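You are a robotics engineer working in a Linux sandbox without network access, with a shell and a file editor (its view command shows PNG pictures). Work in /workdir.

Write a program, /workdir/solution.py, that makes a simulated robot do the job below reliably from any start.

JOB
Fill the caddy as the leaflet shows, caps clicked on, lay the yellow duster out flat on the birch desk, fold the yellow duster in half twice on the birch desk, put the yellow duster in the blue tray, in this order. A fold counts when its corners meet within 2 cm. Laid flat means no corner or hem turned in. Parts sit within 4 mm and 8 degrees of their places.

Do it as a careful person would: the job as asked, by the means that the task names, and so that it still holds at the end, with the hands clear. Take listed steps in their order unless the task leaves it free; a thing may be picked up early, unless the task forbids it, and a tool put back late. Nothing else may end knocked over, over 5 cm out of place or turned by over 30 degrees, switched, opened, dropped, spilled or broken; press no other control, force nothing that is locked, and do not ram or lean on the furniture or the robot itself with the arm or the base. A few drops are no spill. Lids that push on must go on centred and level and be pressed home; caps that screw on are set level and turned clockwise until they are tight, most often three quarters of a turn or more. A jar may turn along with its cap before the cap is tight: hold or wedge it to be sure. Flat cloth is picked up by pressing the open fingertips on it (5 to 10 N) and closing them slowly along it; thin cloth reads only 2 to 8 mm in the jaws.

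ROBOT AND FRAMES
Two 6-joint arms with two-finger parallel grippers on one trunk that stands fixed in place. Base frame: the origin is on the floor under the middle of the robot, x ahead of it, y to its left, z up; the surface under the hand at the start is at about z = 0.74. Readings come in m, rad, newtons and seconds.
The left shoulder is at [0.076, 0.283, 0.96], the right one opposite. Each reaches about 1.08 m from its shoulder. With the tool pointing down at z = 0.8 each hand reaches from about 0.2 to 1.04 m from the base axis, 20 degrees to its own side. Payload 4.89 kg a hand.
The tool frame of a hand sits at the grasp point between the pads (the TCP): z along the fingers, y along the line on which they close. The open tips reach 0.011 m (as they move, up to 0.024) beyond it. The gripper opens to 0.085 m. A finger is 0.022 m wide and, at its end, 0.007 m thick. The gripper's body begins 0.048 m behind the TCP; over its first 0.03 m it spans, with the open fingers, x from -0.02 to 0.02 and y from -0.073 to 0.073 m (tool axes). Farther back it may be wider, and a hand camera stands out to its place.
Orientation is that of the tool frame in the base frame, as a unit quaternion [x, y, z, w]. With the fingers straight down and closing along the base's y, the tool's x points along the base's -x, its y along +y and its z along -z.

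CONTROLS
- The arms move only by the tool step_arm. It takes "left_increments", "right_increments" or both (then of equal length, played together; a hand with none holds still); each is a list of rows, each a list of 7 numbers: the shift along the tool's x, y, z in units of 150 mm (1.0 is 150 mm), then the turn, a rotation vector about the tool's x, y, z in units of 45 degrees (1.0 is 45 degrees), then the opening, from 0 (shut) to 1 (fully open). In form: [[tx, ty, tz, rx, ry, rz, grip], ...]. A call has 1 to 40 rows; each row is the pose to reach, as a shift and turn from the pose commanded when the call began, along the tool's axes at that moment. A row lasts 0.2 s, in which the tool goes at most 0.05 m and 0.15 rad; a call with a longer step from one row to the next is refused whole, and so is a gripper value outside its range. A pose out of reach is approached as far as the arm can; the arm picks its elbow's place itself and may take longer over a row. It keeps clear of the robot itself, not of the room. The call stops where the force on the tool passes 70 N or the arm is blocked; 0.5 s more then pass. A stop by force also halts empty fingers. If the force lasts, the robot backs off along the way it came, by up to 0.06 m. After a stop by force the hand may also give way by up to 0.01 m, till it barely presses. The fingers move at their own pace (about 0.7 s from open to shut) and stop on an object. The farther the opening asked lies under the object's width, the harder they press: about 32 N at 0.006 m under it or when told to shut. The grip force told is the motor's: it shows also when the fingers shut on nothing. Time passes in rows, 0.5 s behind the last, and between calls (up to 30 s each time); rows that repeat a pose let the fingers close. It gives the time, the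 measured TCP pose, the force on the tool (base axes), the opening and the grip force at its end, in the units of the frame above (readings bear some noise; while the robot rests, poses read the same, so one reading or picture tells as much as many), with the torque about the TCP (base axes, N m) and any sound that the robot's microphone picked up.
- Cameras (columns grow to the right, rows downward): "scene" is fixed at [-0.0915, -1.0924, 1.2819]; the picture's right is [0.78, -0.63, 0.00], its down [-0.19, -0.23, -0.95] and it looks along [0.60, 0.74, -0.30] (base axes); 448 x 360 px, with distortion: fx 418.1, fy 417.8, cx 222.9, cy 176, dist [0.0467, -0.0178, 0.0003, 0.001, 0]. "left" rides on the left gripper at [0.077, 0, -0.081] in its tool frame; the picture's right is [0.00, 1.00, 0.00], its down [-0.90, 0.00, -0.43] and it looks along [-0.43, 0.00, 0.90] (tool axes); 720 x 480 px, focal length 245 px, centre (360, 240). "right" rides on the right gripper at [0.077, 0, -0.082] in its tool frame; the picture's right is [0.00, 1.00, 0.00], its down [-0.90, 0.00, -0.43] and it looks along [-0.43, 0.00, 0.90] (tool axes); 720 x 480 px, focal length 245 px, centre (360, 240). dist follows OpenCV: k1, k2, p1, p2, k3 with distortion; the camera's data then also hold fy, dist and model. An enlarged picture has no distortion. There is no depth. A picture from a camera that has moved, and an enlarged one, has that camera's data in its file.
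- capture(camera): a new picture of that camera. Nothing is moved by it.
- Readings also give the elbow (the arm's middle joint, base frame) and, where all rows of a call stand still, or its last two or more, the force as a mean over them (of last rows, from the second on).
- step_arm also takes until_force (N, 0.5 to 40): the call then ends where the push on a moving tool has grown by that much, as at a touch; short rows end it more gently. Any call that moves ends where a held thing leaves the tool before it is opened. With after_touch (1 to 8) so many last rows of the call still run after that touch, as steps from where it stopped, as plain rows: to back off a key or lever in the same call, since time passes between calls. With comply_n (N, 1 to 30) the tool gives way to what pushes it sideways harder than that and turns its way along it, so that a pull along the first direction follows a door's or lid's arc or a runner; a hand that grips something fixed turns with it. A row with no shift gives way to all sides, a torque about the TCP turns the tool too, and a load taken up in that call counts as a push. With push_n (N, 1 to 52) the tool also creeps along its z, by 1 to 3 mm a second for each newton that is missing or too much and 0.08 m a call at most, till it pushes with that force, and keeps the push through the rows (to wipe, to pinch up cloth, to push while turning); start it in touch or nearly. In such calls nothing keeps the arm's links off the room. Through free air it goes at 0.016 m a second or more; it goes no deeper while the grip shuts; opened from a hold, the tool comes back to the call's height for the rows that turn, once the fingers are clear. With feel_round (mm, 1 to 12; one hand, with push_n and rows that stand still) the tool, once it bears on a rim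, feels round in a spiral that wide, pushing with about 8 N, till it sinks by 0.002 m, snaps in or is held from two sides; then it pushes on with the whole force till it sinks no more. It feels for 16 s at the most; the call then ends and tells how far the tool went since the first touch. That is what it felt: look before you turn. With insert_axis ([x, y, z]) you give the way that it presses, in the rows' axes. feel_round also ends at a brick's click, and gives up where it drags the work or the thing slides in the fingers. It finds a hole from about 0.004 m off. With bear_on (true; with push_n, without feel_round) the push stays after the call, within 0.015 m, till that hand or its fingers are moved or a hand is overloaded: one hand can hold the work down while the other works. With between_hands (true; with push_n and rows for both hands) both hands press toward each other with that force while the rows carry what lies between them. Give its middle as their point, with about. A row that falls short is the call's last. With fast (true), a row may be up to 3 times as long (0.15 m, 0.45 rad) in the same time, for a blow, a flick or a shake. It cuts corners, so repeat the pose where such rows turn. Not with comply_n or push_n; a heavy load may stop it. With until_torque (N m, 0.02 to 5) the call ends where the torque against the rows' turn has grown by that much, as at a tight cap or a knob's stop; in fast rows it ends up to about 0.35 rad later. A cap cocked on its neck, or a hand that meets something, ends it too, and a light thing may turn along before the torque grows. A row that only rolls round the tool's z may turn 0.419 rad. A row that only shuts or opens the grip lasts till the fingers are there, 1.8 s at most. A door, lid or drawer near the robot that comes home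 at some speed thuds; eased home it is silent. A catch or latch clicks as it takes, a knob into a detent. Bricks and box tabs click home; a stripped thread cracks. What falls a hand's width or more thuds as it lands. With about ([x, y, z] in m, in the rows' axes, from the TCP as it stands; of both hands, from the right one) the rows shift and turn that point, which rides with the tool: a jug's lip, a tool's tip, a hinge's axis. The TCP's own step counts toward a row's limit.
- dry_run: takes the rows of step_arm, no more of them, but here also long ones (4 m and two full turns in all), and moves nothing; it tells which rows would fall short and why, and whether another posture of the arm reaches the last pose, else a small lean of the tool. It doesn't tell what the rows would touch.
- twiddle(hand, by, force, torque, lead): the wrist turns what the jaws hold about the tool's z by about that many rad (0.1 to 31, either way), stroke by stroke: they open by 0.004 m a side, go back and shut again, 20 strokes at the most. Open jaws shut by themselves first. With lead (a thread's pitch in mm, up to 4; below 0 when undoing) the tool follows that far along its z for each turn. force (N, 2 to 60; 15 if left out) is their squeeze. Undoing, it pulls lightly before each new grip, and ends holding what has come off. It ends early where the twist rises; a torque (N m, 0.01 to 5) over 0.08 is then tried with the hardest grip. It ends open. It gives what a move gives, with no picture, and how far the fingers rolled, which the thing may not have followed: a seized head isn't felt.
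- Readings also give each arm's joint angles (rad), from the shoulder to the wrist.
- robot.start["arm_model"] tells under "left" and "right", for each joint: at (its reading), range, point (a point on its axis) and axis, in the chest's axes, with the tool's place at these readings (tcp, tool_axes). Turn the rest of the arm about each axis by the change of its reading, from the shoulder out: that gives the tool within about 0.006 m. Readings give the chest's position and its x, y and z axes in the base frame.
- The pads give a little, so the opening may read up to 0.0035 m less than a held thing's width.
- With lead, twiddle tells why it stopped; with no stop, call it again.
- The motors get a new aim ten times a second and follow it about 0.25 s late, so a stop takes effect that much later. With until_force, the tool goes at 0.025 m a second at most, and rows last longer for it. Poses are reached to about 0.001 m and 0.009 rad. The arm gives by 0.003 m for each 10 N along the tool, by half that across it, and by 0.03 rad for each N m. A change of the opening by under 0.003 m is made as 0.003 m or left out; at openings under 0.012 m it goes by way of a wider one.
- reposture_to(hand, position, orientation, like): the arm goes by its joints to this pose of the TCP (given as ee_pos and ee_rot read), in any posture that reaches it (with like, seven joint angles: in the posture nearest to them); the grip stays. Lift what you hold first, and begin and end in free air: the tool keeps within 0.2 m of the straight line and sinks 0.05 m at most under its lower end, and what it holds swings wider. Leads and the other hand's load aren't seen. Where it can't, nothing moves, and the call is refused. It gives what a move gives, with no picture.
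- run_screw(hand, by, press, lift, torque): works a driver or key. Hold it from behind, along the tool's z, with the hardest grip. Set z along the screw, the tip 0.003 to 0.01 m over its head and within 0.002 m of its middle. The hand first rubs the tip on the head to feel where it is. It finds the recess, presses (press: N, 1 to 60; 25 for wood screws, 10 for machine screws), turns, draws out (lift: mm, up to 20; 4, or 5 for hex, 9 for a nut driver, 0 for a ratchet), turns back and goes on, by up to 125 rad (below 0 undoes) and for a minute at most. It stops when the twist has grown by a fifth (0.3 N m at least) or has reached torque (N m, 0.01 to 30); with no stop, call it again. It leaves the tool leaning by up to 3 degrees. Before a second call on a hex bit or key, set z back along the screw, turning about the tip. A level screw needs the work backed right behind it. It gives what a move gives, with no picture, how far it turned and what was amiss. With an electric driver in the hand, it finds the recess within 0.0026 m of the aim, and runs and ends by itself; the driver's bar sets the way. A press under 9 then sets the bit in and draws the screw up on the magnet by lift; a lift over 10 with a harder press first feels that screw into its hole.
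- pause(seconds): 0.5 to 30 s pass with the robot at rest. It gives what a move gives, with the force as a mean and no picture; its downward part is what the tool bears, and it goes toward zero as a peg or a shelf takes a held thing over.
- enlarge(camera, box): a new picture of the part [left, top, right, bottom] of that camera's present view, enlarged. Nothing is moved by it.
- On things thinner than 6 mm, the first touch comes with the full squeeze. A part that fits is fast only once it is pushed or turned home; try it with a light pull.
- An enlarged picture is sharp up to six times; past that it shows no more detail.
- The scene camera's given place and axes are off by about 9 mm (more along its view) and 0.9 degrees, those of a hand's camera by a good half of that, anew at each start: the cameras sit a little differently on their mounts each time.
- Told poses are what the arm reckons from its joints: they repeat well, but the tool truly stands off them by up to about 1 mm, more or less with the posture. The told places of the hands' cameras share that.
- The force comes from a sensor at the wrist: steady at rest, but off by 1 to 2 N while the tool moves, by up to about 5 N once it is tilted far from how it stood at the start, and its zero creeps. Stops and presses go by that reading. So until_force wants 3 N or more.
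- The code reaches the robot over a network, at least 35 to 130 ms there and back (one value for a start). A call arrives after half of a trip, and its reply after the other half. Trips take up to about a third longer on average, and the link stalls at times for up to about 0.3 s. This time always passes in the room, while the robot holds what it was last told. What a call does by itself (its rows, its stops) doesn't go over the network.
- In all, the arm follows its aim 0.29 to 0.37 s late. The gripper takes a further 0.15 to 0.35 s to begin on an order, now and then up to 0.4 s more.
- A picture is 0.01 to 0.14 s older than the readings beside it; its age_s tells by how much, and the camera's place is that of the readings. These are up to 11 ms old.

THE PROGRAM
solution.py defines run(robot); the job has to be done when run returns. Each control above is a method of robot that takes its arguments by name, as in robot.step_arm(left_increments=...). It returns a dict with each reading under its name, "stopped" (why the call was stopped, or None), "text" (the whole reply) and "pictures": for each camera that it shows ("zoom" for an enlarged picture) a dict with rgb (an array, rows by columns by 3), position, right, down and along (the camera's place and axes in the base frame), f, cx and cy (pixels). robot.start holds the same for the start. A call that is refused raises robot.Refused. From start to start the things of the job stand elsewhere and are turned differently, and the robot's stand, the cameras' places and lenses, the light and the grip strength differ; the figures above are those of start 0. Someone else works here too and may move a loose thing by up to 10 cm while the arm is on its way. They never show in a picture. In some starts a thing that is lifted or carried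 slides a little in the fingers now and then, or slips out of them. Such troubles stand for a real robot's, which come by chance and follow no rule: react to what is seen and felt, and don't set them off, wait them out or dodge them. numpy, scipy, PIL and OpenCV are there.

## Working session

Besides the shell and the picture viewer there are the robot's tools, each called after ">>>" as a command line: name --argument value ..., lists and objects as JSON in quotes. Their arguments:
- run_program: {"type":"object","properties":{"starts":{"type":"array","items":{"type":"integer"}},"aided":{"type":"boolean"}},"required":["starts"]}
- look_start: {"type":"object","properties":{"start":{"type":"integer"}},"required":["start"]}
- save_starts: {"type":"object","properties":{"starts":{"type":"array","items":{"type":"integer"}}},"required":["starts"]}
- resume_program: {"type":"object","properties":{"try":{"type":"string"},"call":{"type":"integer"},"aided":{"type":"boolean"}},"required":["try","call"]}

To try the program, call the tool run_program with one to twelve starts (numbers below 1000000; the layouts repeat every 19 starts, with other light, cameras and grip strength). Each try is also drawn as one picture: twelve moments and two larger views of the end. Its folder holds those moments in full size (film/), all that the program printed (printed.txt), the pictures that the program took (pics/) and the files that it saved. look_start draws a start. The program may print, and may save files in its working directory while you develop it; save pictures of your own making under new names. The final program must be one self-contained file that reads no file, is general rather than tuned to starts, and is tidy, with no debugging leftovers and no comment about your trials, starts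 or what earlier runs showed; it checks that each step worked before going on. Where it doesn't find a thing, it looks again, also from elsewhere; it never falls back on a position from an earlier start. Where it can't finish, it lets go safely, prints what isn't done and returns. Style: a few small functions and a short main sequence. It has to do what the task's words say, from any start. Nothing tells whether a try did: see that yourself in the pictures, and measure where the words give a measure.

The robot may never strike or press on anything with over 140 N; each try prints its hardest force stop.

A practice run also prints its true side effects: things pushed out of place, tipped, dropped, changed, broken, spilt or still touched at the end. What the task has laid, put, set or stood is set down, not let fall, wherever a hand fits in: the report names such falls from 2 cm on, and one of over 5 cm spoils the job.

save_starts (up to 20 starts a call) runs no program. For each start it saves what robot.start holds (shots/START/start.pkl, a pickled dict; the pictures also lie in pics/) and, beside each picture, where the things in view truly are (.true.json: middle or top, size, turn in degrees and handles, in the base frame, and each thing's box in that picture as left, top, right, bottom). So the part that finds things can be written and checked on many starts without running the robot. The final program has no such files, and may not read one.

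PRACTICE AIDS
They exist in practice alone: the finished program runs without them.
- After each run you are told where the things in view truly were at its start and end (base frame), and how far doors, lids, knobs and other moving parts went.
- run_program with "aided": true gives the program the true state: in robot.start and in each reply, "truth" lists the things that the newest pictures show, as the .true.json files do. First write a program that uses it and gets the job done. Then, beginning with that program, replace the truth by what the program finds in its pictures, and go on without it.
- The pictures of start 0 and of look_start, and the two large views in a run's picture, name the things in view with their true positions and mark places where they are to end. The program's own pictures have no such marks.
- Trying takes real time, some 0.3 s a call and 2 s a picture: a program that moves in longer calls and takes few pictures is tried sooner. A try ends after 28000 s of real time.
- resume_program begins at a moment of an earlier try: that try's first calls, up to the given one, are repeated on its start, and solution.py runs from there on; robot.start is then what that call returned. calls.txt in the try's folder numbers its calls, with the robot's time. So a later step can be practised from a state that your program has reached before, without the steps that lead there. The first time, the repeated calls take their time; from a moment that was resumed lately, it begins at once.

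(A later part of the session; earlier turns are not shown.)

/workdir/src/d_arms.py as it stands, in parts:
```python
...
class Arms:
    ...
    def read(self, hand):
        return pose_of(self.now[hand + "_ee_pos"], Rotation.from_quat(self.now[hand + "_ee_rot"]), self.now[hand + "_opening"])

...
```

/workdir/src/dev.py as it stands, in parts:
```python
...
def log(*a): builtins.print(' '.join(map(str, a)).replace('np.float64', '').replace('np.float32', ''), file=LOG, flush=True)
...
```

```bash
cd /workdir; python3 - <<'EOF'
import glob,re
# force at the gripped state and edge error
for f in sorted(glob.glob('runs/04[34]_start*/log.txt')):
    L=open(f).read().split('\n'); edge=None; out=[]
    for i,l in enumerate(L):
        if l.startswith('lane'): edge=float(l.split()[-1])
        if l.startswith('STATE gripped'):
            j=max(k for k in range(i) if L[k].startswith('STATE under'))
            fz=lambda l: eval(re.search(r'F=(\[[^\]]*\])',l).group(1))[2]
            n=2 if L[i-2].startswith('  #') else 1
            out.append((round(((edge+0.025)%0.05-0.024)*1e3,1),[round(fz(L[i-1-k])-fz(L[j-1-k]),1) for k in range(n)]))
    print(f[5:16],out[:6])
EOF
python3 - <<'EOF'
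import cv2,numpy as np
a=[cv2.imread(f'/workdir/runs/044_start24/{n}.jpg') for n in ('look22','look24','c25_under','c26_gripped')]
a=[cv2.resize(x,(720,480)) for x in a]
cv2.imwrite('/workdir/view/m24.png',np.vstack([np.hstack(a[:2]),np.hstack(a[2:])]))
EOF
```

```text
043_start44 [(2.5, [4.5, 0.6]), (2.5, [8.8, 7.7]), (2.0, [11.5])]
043_start46 []
043_start47 [(1.0, [5.9, 2.9]), (1.0, [6.6, 0.7]), (0.5, [9.1])]
043_start48 [(0.0, [6.2, 3.5]), (0.5, [7.5, 2.1]), (0.0, [8.9])]
043_start49 [(0.0, [9.5, 4.2])]
043_start50 []
043_start51 [(2.0, [8.8, 6.3])]
043_start52 [(2.0, [0.6, 5.8])]
043_start53 [(0.0, [10.5, 2.6]), (0.5, [4.5, 7.8]), (0.0, [10.6])]
043_start54 [(-3.0, [0.3, 2.7]), (-2.0, [5.3, 12.5]), (-2.5, [10.9])]
043_start55 [(0.0, [0.4, 0.7]), (0.5, [4.0, 4.9]), (0.5, [6.1])]
043_start56 []
044_start24 [(-1.5, [1.1, 0.3]), (-3.5, [0.5, 0.1]), (-5.5, [0.3, 0.7]), (-6.0, [0.4, 0.9]), (-6.0, [1.1, 0.5]), (-6.0, [0.1, -0.1])]
044_start56 [(3.5, [11.6, 6.3]), (4.0, [11.8, 4.2]), (3.0, [10.1, 8.0]), (3.5, [8.2, 11.3]), (2.5, [9.6, 6.8]), (3.0, [12.5])]
044_start57 [(-1.0, [1.0, 0.5]), (0.5, [6.2, 14.2]), (0.0, [13.1])]
044_start64 [(1.0, [9.7, 1.2]), (1.0, [4.8, 8.1]), (1.0, [6.0])]
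044_start65 [(1.5, [5.2, 3.2]), (1.0, [3.8, 13.8]), (1.0, [8.4])]
044_start66 [(0.0, [4.5, 3.1]), (0.5, [5.7, 12.3]), (0.5, [6.4, 4.5]), (1.0, [3.5, 5.9]), (0.5, [6.5])]
044_start67 [(3.5, [3.5, 8.6]), (2.5, [10.4, 4.7]), (-3.0, [1.5, 1.2]), (2.5, [13.2, 2.8]), (2.5, [9.1])]
044_start68 [(1.0, [2.2, 6.3]), (1.0, [9.6, 9.9]), (1.0, [10.6])]
044_start69 []
044_start71 [(0.0, [1.9, 3.2]), (0.0, [4.1, 1.2]), (2.0, [11.1])]
044_start72 [(1.0, [3.6, 5.1]), (1.0, [5.5, 8.9]), (1.0, [7.5, 4.1]), (1.0, [6.6, 7.4]), (0.5, [10.9])]
044_start73 [(0.0, [1.3, 0.8]), (1.0, [4.9, 10.8]), (0.5, [10.9])]
```

View /workdir/view/m24.png

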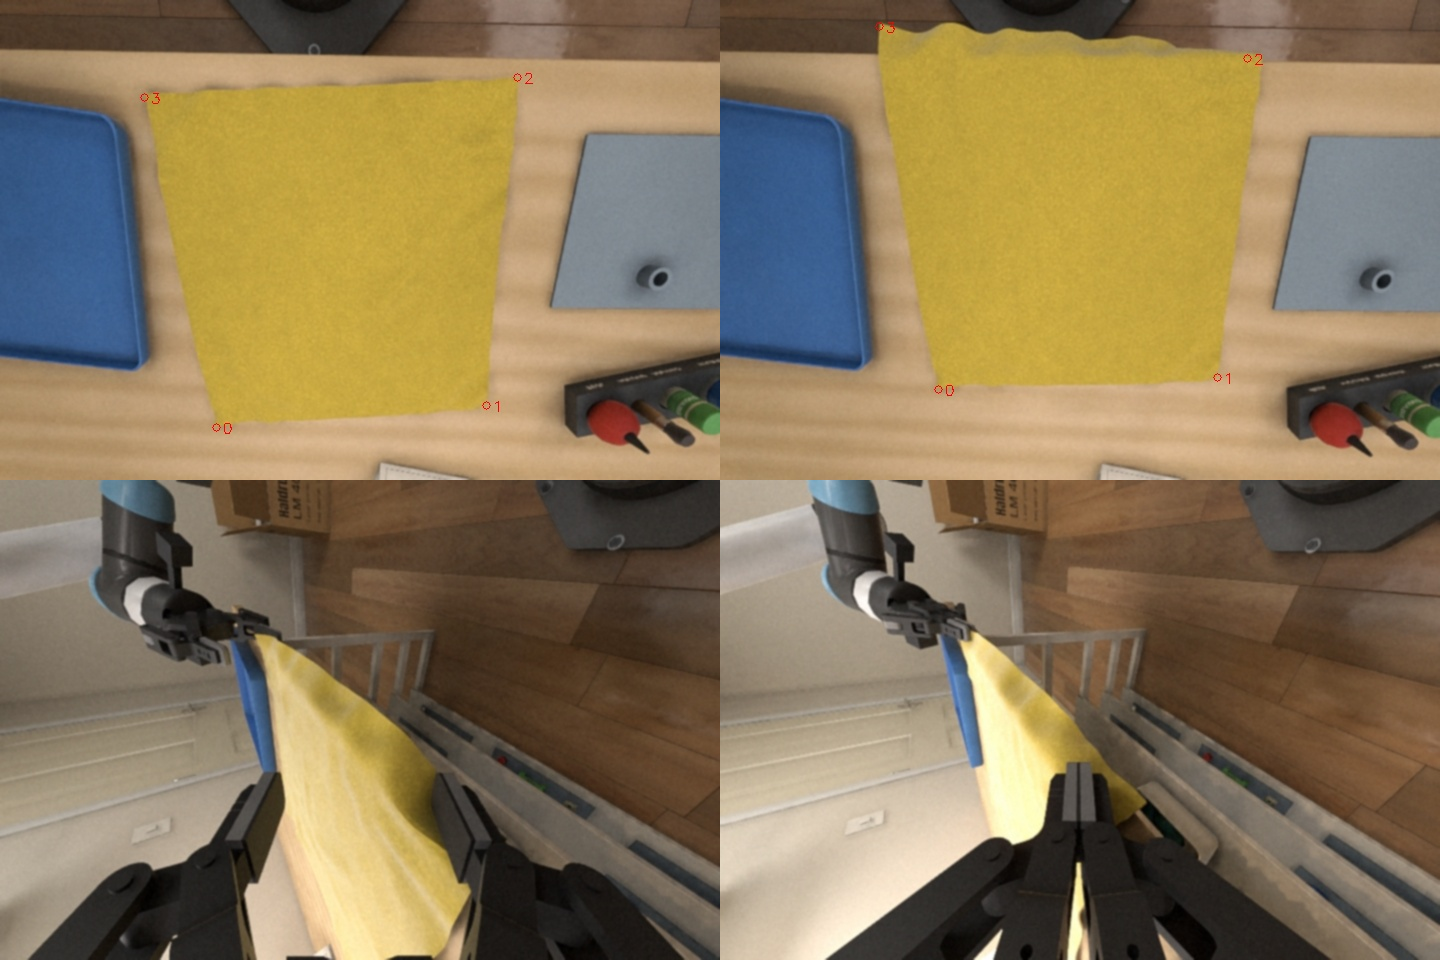

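```bash
cd /workdir; ls src tools; cat tools/build.sh; wc -l src/*; cat src/h_fold.py
```

```text
src:
a_head.py
b_view.py
c_models.py
d_arms.py
dev.py
e_survey.py
f_caddy.py
g_cloth.py
h_fold.py
x1.py
x2.py
x3.py
x4.py
x5.py
x6.py
x7.py
x8.py
x9.py
z_main.py

tools:
acc.py
acts.py
band.py
brief.sh
build.sh
common.py
crops.py
ears.py
ev.py
fitcaddy.py
fitparts.py
flatstat.py
fo.py
folds.py
fs.py
last.py
layers.py
layouts.py
looks.py
looks2.py
lying.py
lying2.py
mkres.py
mont.py
mounts.pkl
nearflat.py
off.py
ol.py
pin.py
pinst.py
seq.sh
smoke.py
st.sh
story.py
stowreach.py
t_cal.py
t_cap.py
t_close.py
t_find.py
t_fing.py
t_grasp.py
t_plan.py
t_prof.py
t_var.py
t_why.py
truth.py
vis.py
zooms.py
#!/bin/bash
# usage: build.sh main.py
cd /workdir/src; cat a_head.py dev.py b_view.py c_models.py d_arms.py e_survey.py $(ls f_*.py g_*.py h_*.py 2>/dev/null) $1 > ../solution.py; python3 -m py_compile ../solution.py; python3 -m pyflakes ../solution.py 2>/dev/null
   40 src/a_head.py
   83 src/b_view.py
  311 src/c_models.py
  125 src/d_arms.py
   69 src/dev.py
   59 src/e_survey.py
  292 src/f_caddy.py
  467 src/g_cloth.py
  226 src/h_fold.py
   11 src/x1.py
   12 src/x2.py
   10 src/x3.py
   13 src/x4.py
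   31 src/x5.py
   17 src/x6.py
   23 src/x7.py
   10 src/x8.py
   16 src/x9.py
   28 src/z_main.py
 1843 total
# ---------------------------------------------------------------- folding and stowing

HALF = SIDE / 2
DEPTH = 0.026
BEARING = 1.45
SKEW = 0.62
ASTRIDE = (-0.055, 0.085, 0)
# The fingertips' way over a fold: travel and height in halves of the cloth's length, and the hand's roll.
FOLD = (0.29, 0.36, 0.45), (0.58, 0.71, 0.9), (0.98, 0.97, 1.5), (1.28, 0.755, 1.85), (1.6, 0.52, 2.2), (1.905, 0.26, 2.55)


class Rumpled(Exception):
    """The duster has lost its shape and has to be laid out again."""


def see_sheet(arms, lane, length, width, slack=0.028):
    """The corners of the folded duster, if it has this size."""
    outline = see_cloth(arms, lane)
    gaps(f'{length} {width}')  # dev
    if not is_sheet(outline, length, width, slack):
        raise Rumpled
    return corners_of(outline)


def sides_of(corners):
    """For each hand the near and the far end of the sheet's side."""
    return {"left": corners[[3, 2]], "right": corners[[0, 1]]}


def turn_right(arms, corners, end, aside=None):
    """Turn the folded duster by a quarter turn."""
    shove(arms, corners.mean(0), heading(axis_of(corners)), end, -np.pi / 2, aside)


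def tips_at(place, yaw, gap, lean, finger=0.0):
    """The pose at which the fingertips' middle is at the place, or with `finger` the tip of the lower finger."""
    hand_pose = backed(pose(place, yaw, gap, lean), fingertip(gap))
    across = attitude(hand_pose).apply([0, 1, 0])
    return but(hand_pose, finger * np.sign(across[Z]) * across * gap / 2)


def pointing(hand, tip, bearing, lean, gap=0.0, roll=0.0):
    """A hand leaning toward the bearing (mirrored for the left one), its lower fingertip at `tip`, rolled about its fingers."""
    side = -SIDES[hand]
    return tips_at(tip, side * (bearing - np.pi / 2 - roll), gap, lean * np.cross(towards(side * bearing), UP), 1.0)


def at_edge(arms, lane, length, width, work):
    """Shove the duster till its near end juts over the desk's edge, for the work that takes it by that end."""
    lengths, overhang = length, 0.021 if length == SIDE else 0.025
    for attempt in range(7):
        corners = see_sheet(arms, lane, length, width, 0.05)
        sides, goal = corners[[1, 2]] - corners[[0, 3]], np.array([lane.edge - overhang, lane.middle[Y] - 0.01, DESK])
        if attempt == 0:
            lengths = np.clip(norm(sides) - 0.002, length - 0.006, length + 0.004)[:, None]
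        corners[[0, 3]] = near = corners[[1, 2]] - lengths * unit(sides)
        slant = heading(near[1] - near[0]) - np.pi / 2 if width == SIDE else heading(axis_of(corners))
        log('EDGE', r3(near[:, X] - goal[X]), r3(near[:, Y].mean() - goal[Y]), round(heading(axis_of(corners)), 3), round(slant, 3))  # dev
        if abs(near[:, X] - goal[X]).max() > 0.004 + 0.002 * attempt or abs(near[:, Y].mean() - goal[Y]) > 0.025:
            aside = (0, 0.11, 0) if width == SIDE else None
            shove(arms, near.mean(0) + 0.06 * towards(slant), slant, goal + (0.06, 0, 0), -0.25 * slant * (width < length), aside)
        elif work(arms, lane, corners):
            return
        else:
            lane.margin = min(lane.margin + 0.002, 0.004)
    raise Rumpled


def take_overhang(arms, tips, slide=0.0):
    """Come from the side and take the corners that jut over the desk's edge by their faces. True if all hands hold.

    As they close, the fingers draw back by `slide`, which strokes a curled corner open.
    """
    def at(out=0.0, aside=0.0, height=0.0, gap=0.07):
        deeper = slide * np.clip((gap - 0.004) / 0.018, 0, 1)
        return {hand: pointing(hand, tip + (-out, SIDES[hand] * (aside - 0.87 * deeper), max(height - deeper / 2, -0.033)), BEARING, 1.05, gap)
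                for hand, tip in tips.items()}

    above, under = [at(0.007, 0.06, 0.12), at(0.007, 0.06, 0.04)], [at(0.007, 0.06, -0.033), at(0.007, 0, -0.033), at(0.002, 0, -0.006), at()]
    if together(arms, above):
        together(arms, under, step=0.005, until_force=7)
    if all(norm((arms.aim[hand] - p)[:3]) < 0.006 for hand, p in at().items()):
        state(arms, 'under')  # dev
        together(arms, [at(gap=gap) for gap in (0.05, 0.035, 0.025, 0.02, 0.016, 0.012, 0.008, 0.004, 0, 0)])
        state(arms, 'gripped')  # dev
        if all(0.0007 < arms.now[hand + "_opening"] < 0.014 for hand in tips):
            return True
    opened = {hand: but(arms.aim[hand], gap=0.05) for hand in tips}
    together(arms, [opened, {hand: but(p, (-0.012, SIDES[hand] * 0.06, 0)) for hand, p in opened.items()}], step=0.015)
    return False


def overhanging(lane, hand, near, far):
    """Where a fingertip goes to take the end of this side."""
    along = unit(far - near)
    inside = far - SIDES[hand] * DEPTH * np.cross(UP, along)
    return inside + along * (lane.edge - 0.014 - inside[X]) / along[X] - 0.001 * UP


def fold_way(hand, tip, near, far, last_lean, gap=0.0):
    """The poses that carry a fingertip from the near end of a side to over the far end, the hand rolling with the cloth."""
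    along = unit(far - near)
    half = (far + near - 2 * tip) @ along / 2
    return [pointing(hand, tip + half * (travel * along + height * UP), BEARING + 0.095 * travel, np.interp(travel, (0.5, 1.5), (1.05, last_lean)), gap, roll)
            for travel, height, roll in FOLD]


def fold_over(arms, lane, corners):
    """Take the overhanging end by its corners and lay it on the far end."""
    tips, ways, opened = {}, {}, {}
    for hand, (near, far) in sides_of(corners).items():
        tips[hand] = overhanging(lane, hand, near, far)
        for lean in np.arange(1.05, 0.3, -0.1):
            ways[hand] = fold_way(hand, tips[hand], near, far, lean)
            last = fold_way(hand, tips[hand], near, far, lean, 0.02)[-1]
            opened[hand] = [last, last, but(backed(last, 0.025), (0.005, SIDES[hand] * 0.02, 0))]
            if min(clearance(p, [lane, *lane.things]) for p in ways[hand][2:] + opened[hand]) > 0.008:
                break
        log('LEAN', hand, round(lean, 2))  # dev
    if not take_overhang(arms, tips, 0.012 if norm(corners[3] - corners[0]) > 1.5 * HALF else 0.0):
        return False
    arms.move(**ways, step=0.025)
    state(arms, 'laid')  # dev
    arms.move(**opened, step=0.01)
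    return True


def see_tray(arms):
    """The tray's middle and turn, and the view that shows it."""
    for x, y in ((0.62, 0.0), (0.52, -0.1), (0.68, 0.05)):
        let_go(arms)
        together(arms, [{"left": pose((x, y, 1.14)), "right": pose((0.3, -0.65, 1.05), gap=PINCH)}])
        view = arms.look([0, 0, 450, 300])
        if (outline := outline_of(view, "blue", DESK + 0.02)) is not None:
            middle, size, angle = cv2.minAreaRect(outline[:, :2].astype(np.float32))
            SEEN[0] += 1; snap(view, f'look{SEEN[0]}'); log('TRAY', r3(middle), r3(size), round(angle, 1))  # dev
            if abs(np.subtract(size, 0.255)).max() < 0.025:
                return np.r_[middle, DESK], np.radians(angle), view
    raise Trouble("the tray wasn't found")


def trailing(tip, bearing, lean, skew):
    """The right hand's pose at which the held packet's diagonal leaves the fingertips with this bearing and lean."""
    turn = attitude(pointing("right", tip, bearing, lean)) * Rotation.from_rotvec((0, skew, 0))
    return backed(pose_of(tip, turn, 0.0), fingertip(0.0))


def way_into(tray, diagonal):
    """The poses that draw the hanging packet down along a diagonal of the tray."""
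    along = towards(diagonal)
    end = tray - 0.08 * along + 0.016 * np.cross(UP, along)
    way = (0.27, 0.29, -0.1, SKEW), (0.25, 0.235, -0.1, SKEW), (0.17, 0.15, 0.1, SKEW), (0.06, 0.07, 0.4, SKEW), (0.0, 0.022, 0.5, SKEW - 0.12)
    return [trailing(end + back * along + height * UP, diagonal, lean, skew) for back, height, lean, skew in way]


def stow(arms, lane, corners):
    """Take the folded duster by its four corners, which lie at the near right, and draw it down into the tray."""
    tray, turn, _ = see_tray(arms)
    diagonals = sorted(wrap(turn + np.pi / 4 + np.pi / 2 * np.arange(4) - 1.4) + 1.4, key=lambda diagonal: abs(diagonal - 1.4))
    diagonal = max(diagonals, key=lambda diagonal: all(reaches("right", p) for p in way_into(tray, diagonal)))
    make_way(arms, "right")
    tip = overhanging(lane, "right", *sides_of(corners)["right"]) + (0, 0.004, 0)
    if not take_overhang(arms, {"right": tip}):
        return False
    way = way_into(tray, diagonal)
    arms.move(right=[trailing(tip + shift, BEARING - skew, lean, skew) for shift, lean, skew in
                     (((0, 0, 0.03), 1.05, 0), ((0.03, 0.03, 0.12), 0.7, 0.3), ((0.09, 0.09, 0.26), 0.0, SKEW))] + way[:1] + way[:-1], step=0.025)
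    arms.move(right=way[-1:], step=0.01, until_force=8)
    opened = but(arms.aim["right"], gap=0.024)
    arms.move(right=[opened, opened, but(backed(opened, 0.05), -0.015 * towards(diagonal))], step=0.012)
    return True


def check_tray(arms):
    """The duster has to lie folded and wholly inside the tray."""
    tray, turn, view = see_tray(arms)
    outline = outline_of(view, "yellow", DESK + 0.01)
    gaps('tray')  # dev
    if outline is None or not is_sheet(outline, HALF, HALF, 0.025):
        raise Rumpled
    log('INSIDE', abs((outline - tray) @ np.transpose([towards(turn), towards(turn + np.pi / 2)])).max())  # dev
    if abs((outline - tray) @ np.transpose([towards(turn), towards(turn + np.pi / 2)])).max() > 0.125:
        raise Rumpled


def shortfall(view, corners, k):
    """How far the top layer ends from this corner, by the lines of shadow along its edges."""
    first, second = unit(corners[[k - 1, k + 1]] - corners[k])
    steps = np.arange(-0.008, 0.045, 0.0005)
    points = corners[k] + 0.002 * UP + steps[:, None, None] * first + steps[:, None] * second
    light = np.log(view.colours_at(points.reshape(-1, 3))[:, 0] + 1).reshape(len(steps), -1)
    inside = ndimage.binary_erosion(view.shows("yellow", points) == 1, iterations=6)
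    lines = [(inside & (ndimage.gaussian_filter(light, sigma, order) > 0.002)).any(axis)
             for sigma, order, axis in (((3, 4), (2, 0), 1), ((4, 3), (0, 2), 0))]
    return np.hypot(*(steps[line].max(initial=0) for line in lines))


def check_fold(arms, lane, length, slack):
    """The corners of the folded duster, which lie on its right, have to meet. If not, they are turned to the far side again."""
    corners = see_sheet(arms, lane, length, HALF)
    for k in (0, 1) if length == SIDE else (0,):
        view = arms.look_at(corners[k] + 0.02 * unit(corners.mean(0) - corners[k]), 0.1)
        zoom(view, corners, f'{length}_{k}'); log('SHORTFALL', round(shortfall(view, corners, k), 4))  # dev
        if shortfall(view, corners, k) > slack:
            if length == SIDE:
                shove(arms, corners.mean(0), heading(axis_of(corners)) - np.pi / 2, lane.middle, 0.0, ASTRIDE)
            raise Rumpled


def put_duster_away(arms, lane):
    drawn, slack = None, 0.012
    while True:
        try:
            lay_flat(arms, lane, drawn)
            at_edge(arms, lane, SIDE, SIDE, fold_over)
            turn_right(arms, see_sheet(arms, lane, HALF, SIDE), lane.middle, ASTRIDE)
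            check_fold(arms, lane, SIDE, slack)
            at_edge(arms, lane, SIDE, HALF, fold_over)
            turn_right(arms, see_sheet(arms, lane, HALF, HALF), lane.middle - (0.07, 0, 0))
            check_fold(arms, lane, HALF, slack)
            at_edge(arms, lane, HALF, HALF, stow)
            return check_tray(arms)
        except Rumpled:
            print("The duster doesn't lie as it should; it is laid out again.")
            drawn, slack = towards(np.pi), slack + 0.002
            log('RUMPLED')  # dev
```

```bash
cd /workdir; cat src/f_caddy.py; cat src/z_main.py; cat src/dev.py; cat src/a_head.py
```

```text
BOARD = DESK + 0.006
FLOOR = DESK + 0.005
CARRY = 0.88
GRIPS = {MISTER: 0.058, TUBE: 0.055, BRUSH: 0.058, BLOWER: 0.055, BLUE_CAP: 0.017, GREEN_CAP: 0.014}
SEATS = {BLUE_CAP: (MISTER, 0.082, 0.094), GREEN_CAP: (TUBE, 0.072, 0.081)}
ORDER = MISTER, TUBE, BLUE_CAP, GREEN_CAP, BRUSH, BLOWER
SPINS = np.linspace(-np.pi, np.pi, 36, endpoint=False)


@dataclass
class Bench:
    """Where the caddy and its parts were last seen."""
    caddy: Caddy
    loose: dict
    placed: dict
    views: list

    def things(self, *but_for):
        return [self.caddy] + [part for solid, part in {**self.loose, **self.placed}.items() if solid not in but_for]


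@dataclass
class Fingers:
    """The fingers, as something that hides what lies behind it."""
    hand_pose: np.ndarray

    def holds(self, points):
        x, y, z = np.moveaxis((points - self.hand_pose[:3]) @ attitude(self.hand_pose).as_matrix(), -1, 0)
        return (abs(x) < 0.014) & (abs(y) > self.hand_pose[GAP] / 2 - 0.002) & (z < 0.026)


def tipping(start, end):
    """The least rotation that takes one direction to the other."""
    normal = np.cross(start, end) + (1e-9, 0, 0)
    return Rotation.from_rotvec(unit(normal) * np.arctan2(norm(normal), start @ end))


def holding(held, foot, axis, spin, gap):
    """The hand's pose at which a part, given in the tool's frame, has this foot and axis."""
    turn = tipping(UP, axis) * Rotation.from_rotvec(UP * spin) * tipping(FINGERS_DOWN.apply(held.axis), UP) * FINGERS_DOWN
    return pose_of(foot - turn.apply(held.foot), turn, gap)


def carried(hand_pose, held):
    return Part(held.solid, hand_pose[:3] + attitude(hand_pose).apply(held.foot), attitude(hand_pose).apply(held.axis))


def in_hand(hand_pose, part):
    back = attitude(hand_pose).inv()
    return Part(part.solid, back.apply(part.foot - hand_pose[:3]), back.apply(part.axis))


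def backed(hand_pose, by):
    return but(hand_pose, -by * attitude(hand_pose).apply(UP))


def lifted(hand_pose, z):
    return but(hand_pose, z=max(hand_pose[Z], z))


def room(hand_pose, things, ground):
    """How clear the hand is, up to 12 mm, of the things and the ground, here and on its way in."""
    if norm(hand_pose[3:5]) > 1.0 or not all(reaches("left", p) for p in (hand_pose, backed(hand_pose, 0.06), but(hand_pose, z=0.96))):
        return -1.0
    balls = hand_shape(hand_pose[GAP])
    above = (hand_pose[Z] + attitude(hand_pose).apply(balls[:, :3])[:, Z] - balls[:, 3]).min() - ground
    return min(0.012, 3 * (above - 0.001), *(clearance(backed(hand_pose, by), things) for by in (0, 0.03, 0.06)))


def plan_grasp(part, things):
    """The best pose to take a part at, such that the hand can then hold it upright or, failing that, level; and its worth."""
    solid, ground, options = part.solid, max(part.hull()[:, Z].min(), DESK), []
    gap = 2 * solid.radii.max() + 0.016
    level = GRIPS[solid] if part.tilt < 2.2 else solid.length - GRIPS[solid]
    leans = (0.0, 0.3, 0.55) if part.tilt < 0.5 else (0.4, 0.65, 0.9, 1.6) if part.tilt < 2.2 else (2.25, 2.45)
    for lean in {*leans, *np.negative(leans)}:
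        for depth in (0.012, 0.018) if part.tilt > 0.5 else (0.012,):
            axis = np.array([np.sin(lean), 0, -np.cos(lean)])
            held = Part(solid, depth * UP - level * axis, axis)
            for spin in SPINS:
                grasp = holding(held, part.foot, part.axis, spin, gap)
                uneven = abs(attitude(grasp).apply([0, 1, 0])[Z])
                if uneven < 0.3 and (clear := room(grasp, things, ground)) > 0:
                    cost = 0.01 * abs(lean) + 0.004 * norm(grasp[3:5]) + 0.01 * uneven + 0.3 * depth + 0.0005 * abs(grasp[YAW])
                    options.append((grasp, clear - cost - 0.005 * (abs(lean) > 1)))
    return max(options, key=lambda option: option[1], default=(None, -1.0))


def plan_spin(held, foot, things, liked):
    """The spin about the upright at which the hand has most room to set the held part's foot there, and that room."""
    gap = 2 * held.solid.radii.max() + 0.012
    worths = [room(holding(held, foot, UP, spin, gap), things, DESK) - 0.002 * abs(wrap(spin - liked)) for spin in SPINS]
    return SPINS[np.argmax(worths)], max(worths)


def settled(part, views, others):
    """A part that is nearly upright stands on the desk or on the board."""
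    if part.tilt > 0.13:
        return part
    foot = np.r_[part.middle[:2], BOARD if part.foot[Z] > DESK + 0.003 else DESK]
    return refine(Part(part.solid, foot, UP), views, others, (0.01, 0.01, 0, 0, 0, 0), (3, 2, 1))[0]


def walk_round(arms, middle, z, size):
    """Three views of what lies at `middle`, from all round."""
    views = []
    for yaw in np.array([2.0, 0, -2.0]) * (1 if arms.aim["left"][YAW] > 0 else -1):
        arms.move(left=[lifted(arms.aim["left"], z), pose(np.r_[middle[:2], z] - 0.02 * towards(yaw), yaw)])
        views.append(arms.look_at(middle, size))
    return views


def look_closely(arms, bench, solid):
    """Look at a loose part from near by. Where it isn't there, search the desk again."""
    for attempt in range(8):
        if expected := bench.loose.get(solid):
            views = walk_round(arms, expected.middle, 0.92, 0.2)
            explain(views, bench.things(solid))
            if part := find_part(solid, views, bench.things(solid), expected):
                compare('close', part); keep(views, solid, bench)  # dev
                bench.loose[solid] = settled(part, views, bench.things(solid))
                compare('settled', bench.loose[solid])  # dev
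                return bench.loose[solid]
        survey(arms, bench, attempt)
    raise Trouble(f"the {solid.name} wasn't found")


def take(arms, bench, part):
    """Grasp a part and lift it. Gives it in the tool's frame, or None."""
    solid, grasp = part.solid, plan_grasp(part, bench.things(part.solid))[0]
    log('grasp', solid.name, grasp is not None and r3(grasp))  # dev
    if grasp is None:
        raise Trouble(f"there is no room to take the {solid.name}")
    over = backed(grasp, solid.length - GRIPS[solid] + 0.045)
    arms.move(left=[lifted(arms.aim["left"], 0.92), lifted(over, 0.92), over, over])
    seen, rating = rated(part, [arms.look_at(part.middle, 0.15)], bench.things(solid), reaches=(2, 1))
    log('still', round(rating, 2), r3((seen.middle - part.middle) * 1e3, 1))  # dev
    if rating < 0.7:
        return None
    if not arms.move(left=[grasp], step=0.005, until_force=5):
        arms.move(left=[backed(arms.aim["left"], 0.004)])
    here = arms.aim["left"]
    if norm(here[:3] - grasp[:3]) < 0.009:
        arms.move(left=[but(here, gap=2 * solid.radius(GRIPS[solid]) + 0.004), but(here, gap=0.0), but(here, gap=0.0)])
        held = in_hand(arms.read("left"), part)
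        if grips(arms, solid):
            arms.move(left=[but(here, 0.03 * UP, gap=0.0)], step=0.012)
            del bench.loose[solid]
            return Part(solid, held.foot * (1, 0, 1), unit(held.axis * (1, 0, 1)))
    arms.move(left=[but(here, gap=grasp[GAP]), but(here, gap=grasp[GAP]), over])
    return None


def grips(arms, solid):
    return arms.now["left_opening"] > 0.8 * solid.radius(GRIPS[solid])


def carry(arms, held, goal):
    """Carry the held part to high over the goal. False if it was lost on the way."""
    start = arms.aim["left"]
    height = max(p[Z] + CARRY - carried(p, held).hull()[:, Z].min() for p in (start, goal))
    arms.move(left=[lifted(start, height), lifted(goal, height), lifted(goal, height)], step=0.035)
    return grips(arms, held.solid)


def lower(arms, goal, early):
    """Sink to the goal, the last part slowly and only till a touch. Gives the height that is left."""
    arms.move(left=[but(goal, early * UP)] * 2, step=0.02)
    arms.move(left=[but(goal, -0.004 * UP)], step=0.003, until_force=4)
    return arms.read("left")[Z] - goal[Z]


def release(arms, solid):
    eased = but(arms.aim["left"], z=arms.read("left")[Z] + 0.0005)
    opened = but(eased, gap=2 * solid.radii.max() + 0.012)
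    away = backed(opened, solid.length - GRIPS[solid] + 0.03)
    arms.move(left=[eased, eased, opened, opened, away, lifted(away, 0.92)], step=0.03)


def free_spot(bench, held, liked):
    """A bare place on the desk where the held part can be stood, and the hand's pose for it."""
    spots = np.stack(np.meshgrid(np.arange(0.5, 0.76, 0.02), np.arange(0.1, 0.63, 0.02), [DESK]), -1).reshape(-1, 3)
    ring = spots[:, None] + np.array([0.035 * towards(angle) for angle in SPINS[::4]] + [np.zeros(3)])
    bare = np.max([view.shows("birch", ring) for view in bench.views], axis=0).min(1) == 1
    distances = np.min([thing.distance(spots + 0.02 * UP) for thing in bench.things()], axis=0)
    worths = np.minimum(distances, 0.1) - 0.1 * norm(spots - bench.caddy.middle) - ~bare
    for foot in spots[np.argsort(-worths)[:10]]:
        spin, worth = plan_spin(held, foot, bench.things(), liked)
        if worth > 0:
            break
    return holding(held, foot, UP, spin, 0.0)


def lying_spot(bench, held):
    """The hand's pose that lays the held part on its side, turned the way in which it is best taken again."""
    flank = np.cross(held.axis, (0, -np.sign(held.axis[X]), 0))
    lying = Part(held.solid, held.middle - flank * held.solid.radii.max(), flank)
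    goals = [free_spot(bench, lying, liked) for liked in SPINS[3::6]]
    return max(goals, key=lambda goal: plan_grasp(carried(goal, held), bench.things())[1])


def stand_up(arms, bench, held):
    """Stand the held part on the desk. One that the hand can't hold upright is laid on its side, to be taken anew."""
    goal = free_spot(bench, held, 0.0) if held.axis[Z] < -0.3 else lying_spot(bench, held)
    log('spot', r3(goal))  # dev
    if carry(arms, held, goal):
        lower(arms, but(goal, -0.004 * UP), 0.03)
        bench.loose[held.solid] = carried(arms.aim["left"], held)
        release(arms, held.solid)


def home(bench, solid):
    """Where the part's foot belongs, and how deep that is under the rim that it has to pass."""
    if solid in SEATS:
        owner, seat, rim = SEATS[solid]
        return bench.placed[owner].at(seat), rim - seat
    return np.r_[bench.caddy.at(HOLES[solid][0])[:2], FLOOR], CADDY_TOP - FLOOR


def track_caddy(bench, views, hiding=()):
    """Fit the caddy anew; what stands in it goes with it."""
    old, others = bench.caddy, [*bench.placed.values(), *bench.loose.values(), *hiding]
    new, met = refine(old, views, others, (0.01, 0.01, 0, 0, 0, 0.1), (5, 4, 3, 2, 1.2, 0.8))
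    compare(f'tracked {met:.2f}', new)  # dev
    if met < 0.5:
        new = find_caddy(views[-1], (0.02, 0.02, 0, 0, 0, 0.2), hiding) or old
    turn = Rotation.from_rotvec(UP * (new.yaw - old.yaw))
    if norm(new.hull() - old.hull()).max() > 0.002:
        bench.placed = {s: Part(s, new.middle + turn.apply(p.foot - old.middle), turn.apply(p.axis)) for s, p in bench.placed.items()}
    bench.caddy = new


def fit_in(arms, bench, held):
    """Put the held part into its hole or, if it is a cap, press it on till it snaps. False if it is still in the hand."""
    solid = held.solid
    spin, _ = plan_spin(held, home(bench, solid)[0], bench.things(), bench.caddy.yaw + np.pi)
    if not carry(arms, held, holding(held, home(bench, solid)[0], UP, spin, 0.0)):
        return True
    here = arms.read("left")
    track_caddy(bench, [arms.look_at(bench.caddy.middle, 0.3)], [Fingers(here), carried(here, held)])
    compare('reckoned', carried(here, held))  # dev
    foot, depth = home(bench, solid)
    goal = holding(held, foot, UP, spin, 0.0)
    arms.move(left=[lifted(goal, here[Z])])
    arms.snapped = False
    short = lower(arms, goal, depth + 0.02)
    log('SHORT', solid.name, round(1000 * short, 1))  # dev
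    if short > depth - 0.002 and not arms.snapped:
        arms.move(left=[arms.aim["left"]] * 3, push_n=10, feel_round=4, insert_axis=attitude(goal).inv().apply(-UP).tolist())
        log('SHORT', solid.name, round(1000 * (arms.read('left')[Z] - goal[Z]), 1))  # dev
        if arms.read("left")[Z] - goal[Z] > short - 0.003 and not arms.snapped:
            return False
    for deeper in (0.009, 0.015):
        if solid in CAPS and not arms.snapped:
            arms.move(left=[but(arms.aim["left"], z=goal[Z] - deeper)], step=0.002, until_force=30)
            log('SHORT', solid.name, round(1000 * (arms.read('left')[Z] - goal[Z]), 1), arms.force('left'))  # dev
    bench.placed[solid] = Part(solid, foot, UP)
    release(arms, solid)
    return True


def check_caddy(arms, bench):
    """Look at the caddy from all round. What doesn't sit in its place counts as loose again."""
    views = walk_round(arms, bench.caddy.middle + 0.04 * UP, 0.95, 0.22)
    track_caddy(bench, views)
    capped = [SEATS[cap][0] for cap in CAPS if cap in bench.placed]
    for solid in [solid for solid in ORDER if solid in bench.placed and solid not in capped]:
        part, rating = rated(bench.placed.pop(solid), views, bench.things(), slack=(0.004,) * 3 + (0.05,) * 3)
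        foot = home(bench, solid)[0]
        compare(f'placed {rating:.2f} {r3((part.foot - foot) * 1e3, 1)}', part)  # dev
        if rating > 0.6 and norm(part.foot - foot) < 0.005 and part.tilt < 0.15:
            bench.placed[solid] = Part(solid, part.foot + part.axis * (foot[Z] - part.foot[Z]), part.axis)
        else:
            bench.loose[solid] = part
    picture(views[1], 'check', bench.things())  # dev


def fill_caddy(arms, bench):
    for attempt in range(16):
        in_the_way = [solid for solid, part in bench.loose.items() if bench.caddy.distance(part.hull()).min() < 0.01]
        waiting = [solid for solid in ORDER if solid not in bench.placed]
        if not waiting:
            return
        part = look_closely(arms, bench, (in_the_way + waiting)[0])
        if held := take(arms, bench, part):
            if part.tilt > 0.5 or part.solid is not waiting[0] or not fit_in(arms, bench, held):
                stand_up(arms, bench, held)
            if part.tilt < 0.5 or in_the_way:
                check_caddy(arms, bench)
    raise Trouble("the caddy couldn't be filled")


# ---------------------------------------------------------------- the job

def withdraw(arms):
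    """Set down whatever a hand still holds, and lift both hands clear."""
    for hand in SIDES:
        if arms.now[hand + "_grasp_force"] > 5 and arms.now[hand + "_opening"] > 0.001:
            arms.move(**{hand: [but(arms.aim[hand], z=TOUCH, gap=0.0)]}, step=0.005, until_force=5)
            arms.move(**{hand: [but(arms.aim[hand], gap=0.06)] * 2})
    together(arms, [{hand: lifted(p, 0.95) for hand, p in arms.aim.items()}])


def run(robot):
    robot = Counted(robot)  # dev
    arms, undone = Arms(robot), "filling the caddy and putting the duster away"
    try:
        park(arms)
        bench = Bench(meet_caddy(arms), {}, {}, [])
        log('MOUNT', View.mount.tolist(), View.birch.tolist())  # dev
        survey(arms, bench)
        fill_caddy(arms, bench)
        undone = "putting the duster away"
        log('FILLED', CALLS[0], arms.now['t'], r3(bench.caddy.middle), round(bench.caddy.yaw, 3))  # dev
        put_duster_away(arms, Lane(bench.things()))
        print("Done.")
    except (Trouble, robot.Refused) as trouble:
        print(f"Not done: {undone} ({trouble}).")
        import traceback; log(traceback.format_exc())  # dev
    withdraw(arms)
import time, pickle, builtins
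LOG = open('log.txt', 'w'); TRUTH = []; T0 = time.time(); CALLS = [0]; SEEN = [-1]
def log(*a): builtins.print(' '.join(map(str, a)).replace('np.float64', '').replace('np.float32', ''), file=LOG, flush=True)
def r3(v, k=3): return np.round(np.asarray(v, float), k).tolist()
def note(arms, hand, n, q, m):
    r = arms.now; TRUTH[:] = r.get('truth', TRUTH)
    extra = [l[:100] for l in r['text'].split('\n') if not l.startswith(('t:', 'left_', 'right_', 'chest', 'left joints', 'right joints', 'stopped in'))]
    log(f"  #{CALLS[0]} t={r['t']} re={time.time()-T0:.0f} {hand[0]} n={n} aim={r3(q)} d={r3((m-q)[:3]*1000,1)} F={r[hand+'_contact_force']} op={r[hand+'_opening']} gf={r[hand+'_grasp_force']}", extra or '', ('STOP ' + r['stopped'][:70]) if r['stopped'] else '')
def true(name):
    for t in TRUTH:
        if t['name'] == name and 'centre' in t: return t
class Counted:
    def __init__(s, robot): s.r = robot; s.start = robot.start; s.Refused = robot.Refused; TRUTH[:] = robot.start.get('truth', [])
    def __getattr__(s, k):
        def f(**kw):
            CALLS[0] += 1; return getattr(s.r, k)(**kw)
        return f
def snap(view, tag, marks=(), lines=()):
    im = np.clip(view.rgb[:, :, ::-1], 0, 255).astype(np.uint8).copy(); d = true('yellow duster')
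    if d and 'own_corners' in d:
        for i, c in enumerate(d['own_corners']):
            u = view.project(np.array(c)).astype(int); cv2.circle(im, tuple(u), 4, (0, 0, 255), 1); cv2.putText(im, str(i), tuple(u + 6), 0, 0.5, (0, 0, 255), 1)
    for a, b in lines: cv2.line(im, tuple(view.project(a).astype(int)), tuple(view.project(b).astype(int)), (255, 0, 0), 2)
    for p in marks: cv2.circle(im, tuple(view.project(p).astype(int)), 0, (0, 255, 255), -1)
    cv2.imwrite(f'{tag}.jpg', im)


def gaps(tag):
    d = true('yellow duster')
    if d:
        c = np.array(d['own_corners']); log('GAPS', tag, [int(1000 * np.linalg.norm(c[i] - c[j])) for i, j in ((0, 1), (1, 2), (2, 3), (3, 0), (0, 2), (1, 3))], d['lies_open'], d['top_z'], d['own_corners'])


NAMES = {'mister bottle': 'mister bottle', 'swab tube': 'swab tube', 'brush': 'dusting brush', 'air blower': 'air blower', 'mister cap': 'mister cap', 'tube cap': 'tube cap'}
def compare(tag, thing):
    if isinstance(thing, Caddy):
        t = true('cleaning caddy'); log('CMP', tag, 'caddy', r3(thing.middle), t and r3((thing.middle[:2] - t['centre'][:2]) * 1e3, 1), t and round(np.degrees(wrap(thing.yaw - np.radians(t['yaw']))), 1))
    else:
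        t = true(NAMES[thing.solid.name]); log('CMP', tag, thing.solid.name, r3(thing.middle), t and r3(((thing.at(0.0405) if thing.solid is TUBE else thing.middle) - t['centre']) * 1e3, 1), 'tilt', round(np.degrees(thing.tilt)), t and t['tilt'])
def picture(view, tag, things, others=()):
    im = np.clip(view.rgb[:, :, ::-1], 0, 255).astype(np.uint8).copy()
    for t in things:
        s = sighted(t, view, [o for o in [*things, *others] if o is not t], 0.001)
        if s:
            for u in view.project(s[1]): cv2.circle(im, tuple(u.astype(int)), 1, (0, 255, 255), -1)
    SEEN[0] += 1; cv2.imwrite(f'p{SEEN[0]:02d}_{tag}.jpg', im)
def keep(views, solid, bench):
    SEEN[0] += 1; pickle.dump(dict(views=[(np.clip(v.rgb, 0, 255).astype(np.uint8), v.told_eye, v.told_axes, v.f, v.centre) for v in views], mount=View.mount, birch=View.birch, solid=solid.name, truth=list(TRUTH)), open(f'v{SEEN[0]:02d}.pkl', 'wb'))

def state(arms, tag):
    v = arms.look(); SEEN[0] += 1; cv2.imwrite(f'c{SEEN[0]:02d}_{tag}.jpg', np.clip(v.rgb[:, :, ::-1], 0, 255).astype(np.uint8))
    d = true('yellow duster')
    if d:
        C = np.array(d['own_corners']); log('STATE', tag, np.round((C - [0, 0, DESK]) * 1e3).astype(int).tolist(), round(1e3 * norm(C[:, None] - C).max()), [(arms.now[h + '_opening'], arms.now[h + '_grasp_force']) for h in SIDES])


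def side_look(arms, tag, at):
    r = arms.robot.capture(camera='scene'); p = r['pictures']['scene']; d = at - np.array(p['position'])
    u = np.array([p['cx'], p['cy']]) + p['f'] * np.array([d @ p['right'], d @ p['down']]) / (d @ p['along'])
    u = np.clip(u, (70, 70), np.array(p['rgb'].shape[1::-1]) - 70)
    r = arms.robot.enlarge(camera='scene', box=[int(v) for v in (*(u - 70), *(u + 70))]); SEEN[0] += 1
    cv2.imwrite(f'c{SEEN[0]:02d}_{tag}.jpg', r['pictures']['zoom']['rgb'][:, :, ::-1])


def zoom(v, corners, tag):
    SEEN[0] += 1
    pickle.dump((corners, true('yellow duster'), np.clip(v.rgb, 0, 255).astype(np.uint8), v.eye, v.axes, v.f, v.centre), open(f'z{SEEN[0]}_{tag}.pkl', 'wb'))


"""Fill the cleaning caddy, then lay the duster flat, fold it twice and put it in the tray."""
from dataclasses import dataclass
from itertools import product

import cv2
import numpy as np
from scipy import ndimage
from scipy.optimize import least_squares
from scipy.spatial.transform import Rotation

DESK = 0.74
UP = np.array([0.0, 0.0, 1.0])
X, Y, Z, YAW, GAP = 0, 1, 2, 5, 6
RANDOM = np.random.default_rng(0)


class Trouble(Exception):
    """A step that could not be done."""


def norm(v):
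    return np.linalg.norm(v, axis=-1)


def unit(v):
    return v / (norm(v)[..., None] + 1e-12)


def heading(v):
    return np.arctan2(v[1], v[0])


def towards(angle):
    return np.array([np.cos(angle), np.sin(angle), 0.0])


def wrap(angle):
    return (angle + np.pi) % (2 * np.pi) - np.pi
```

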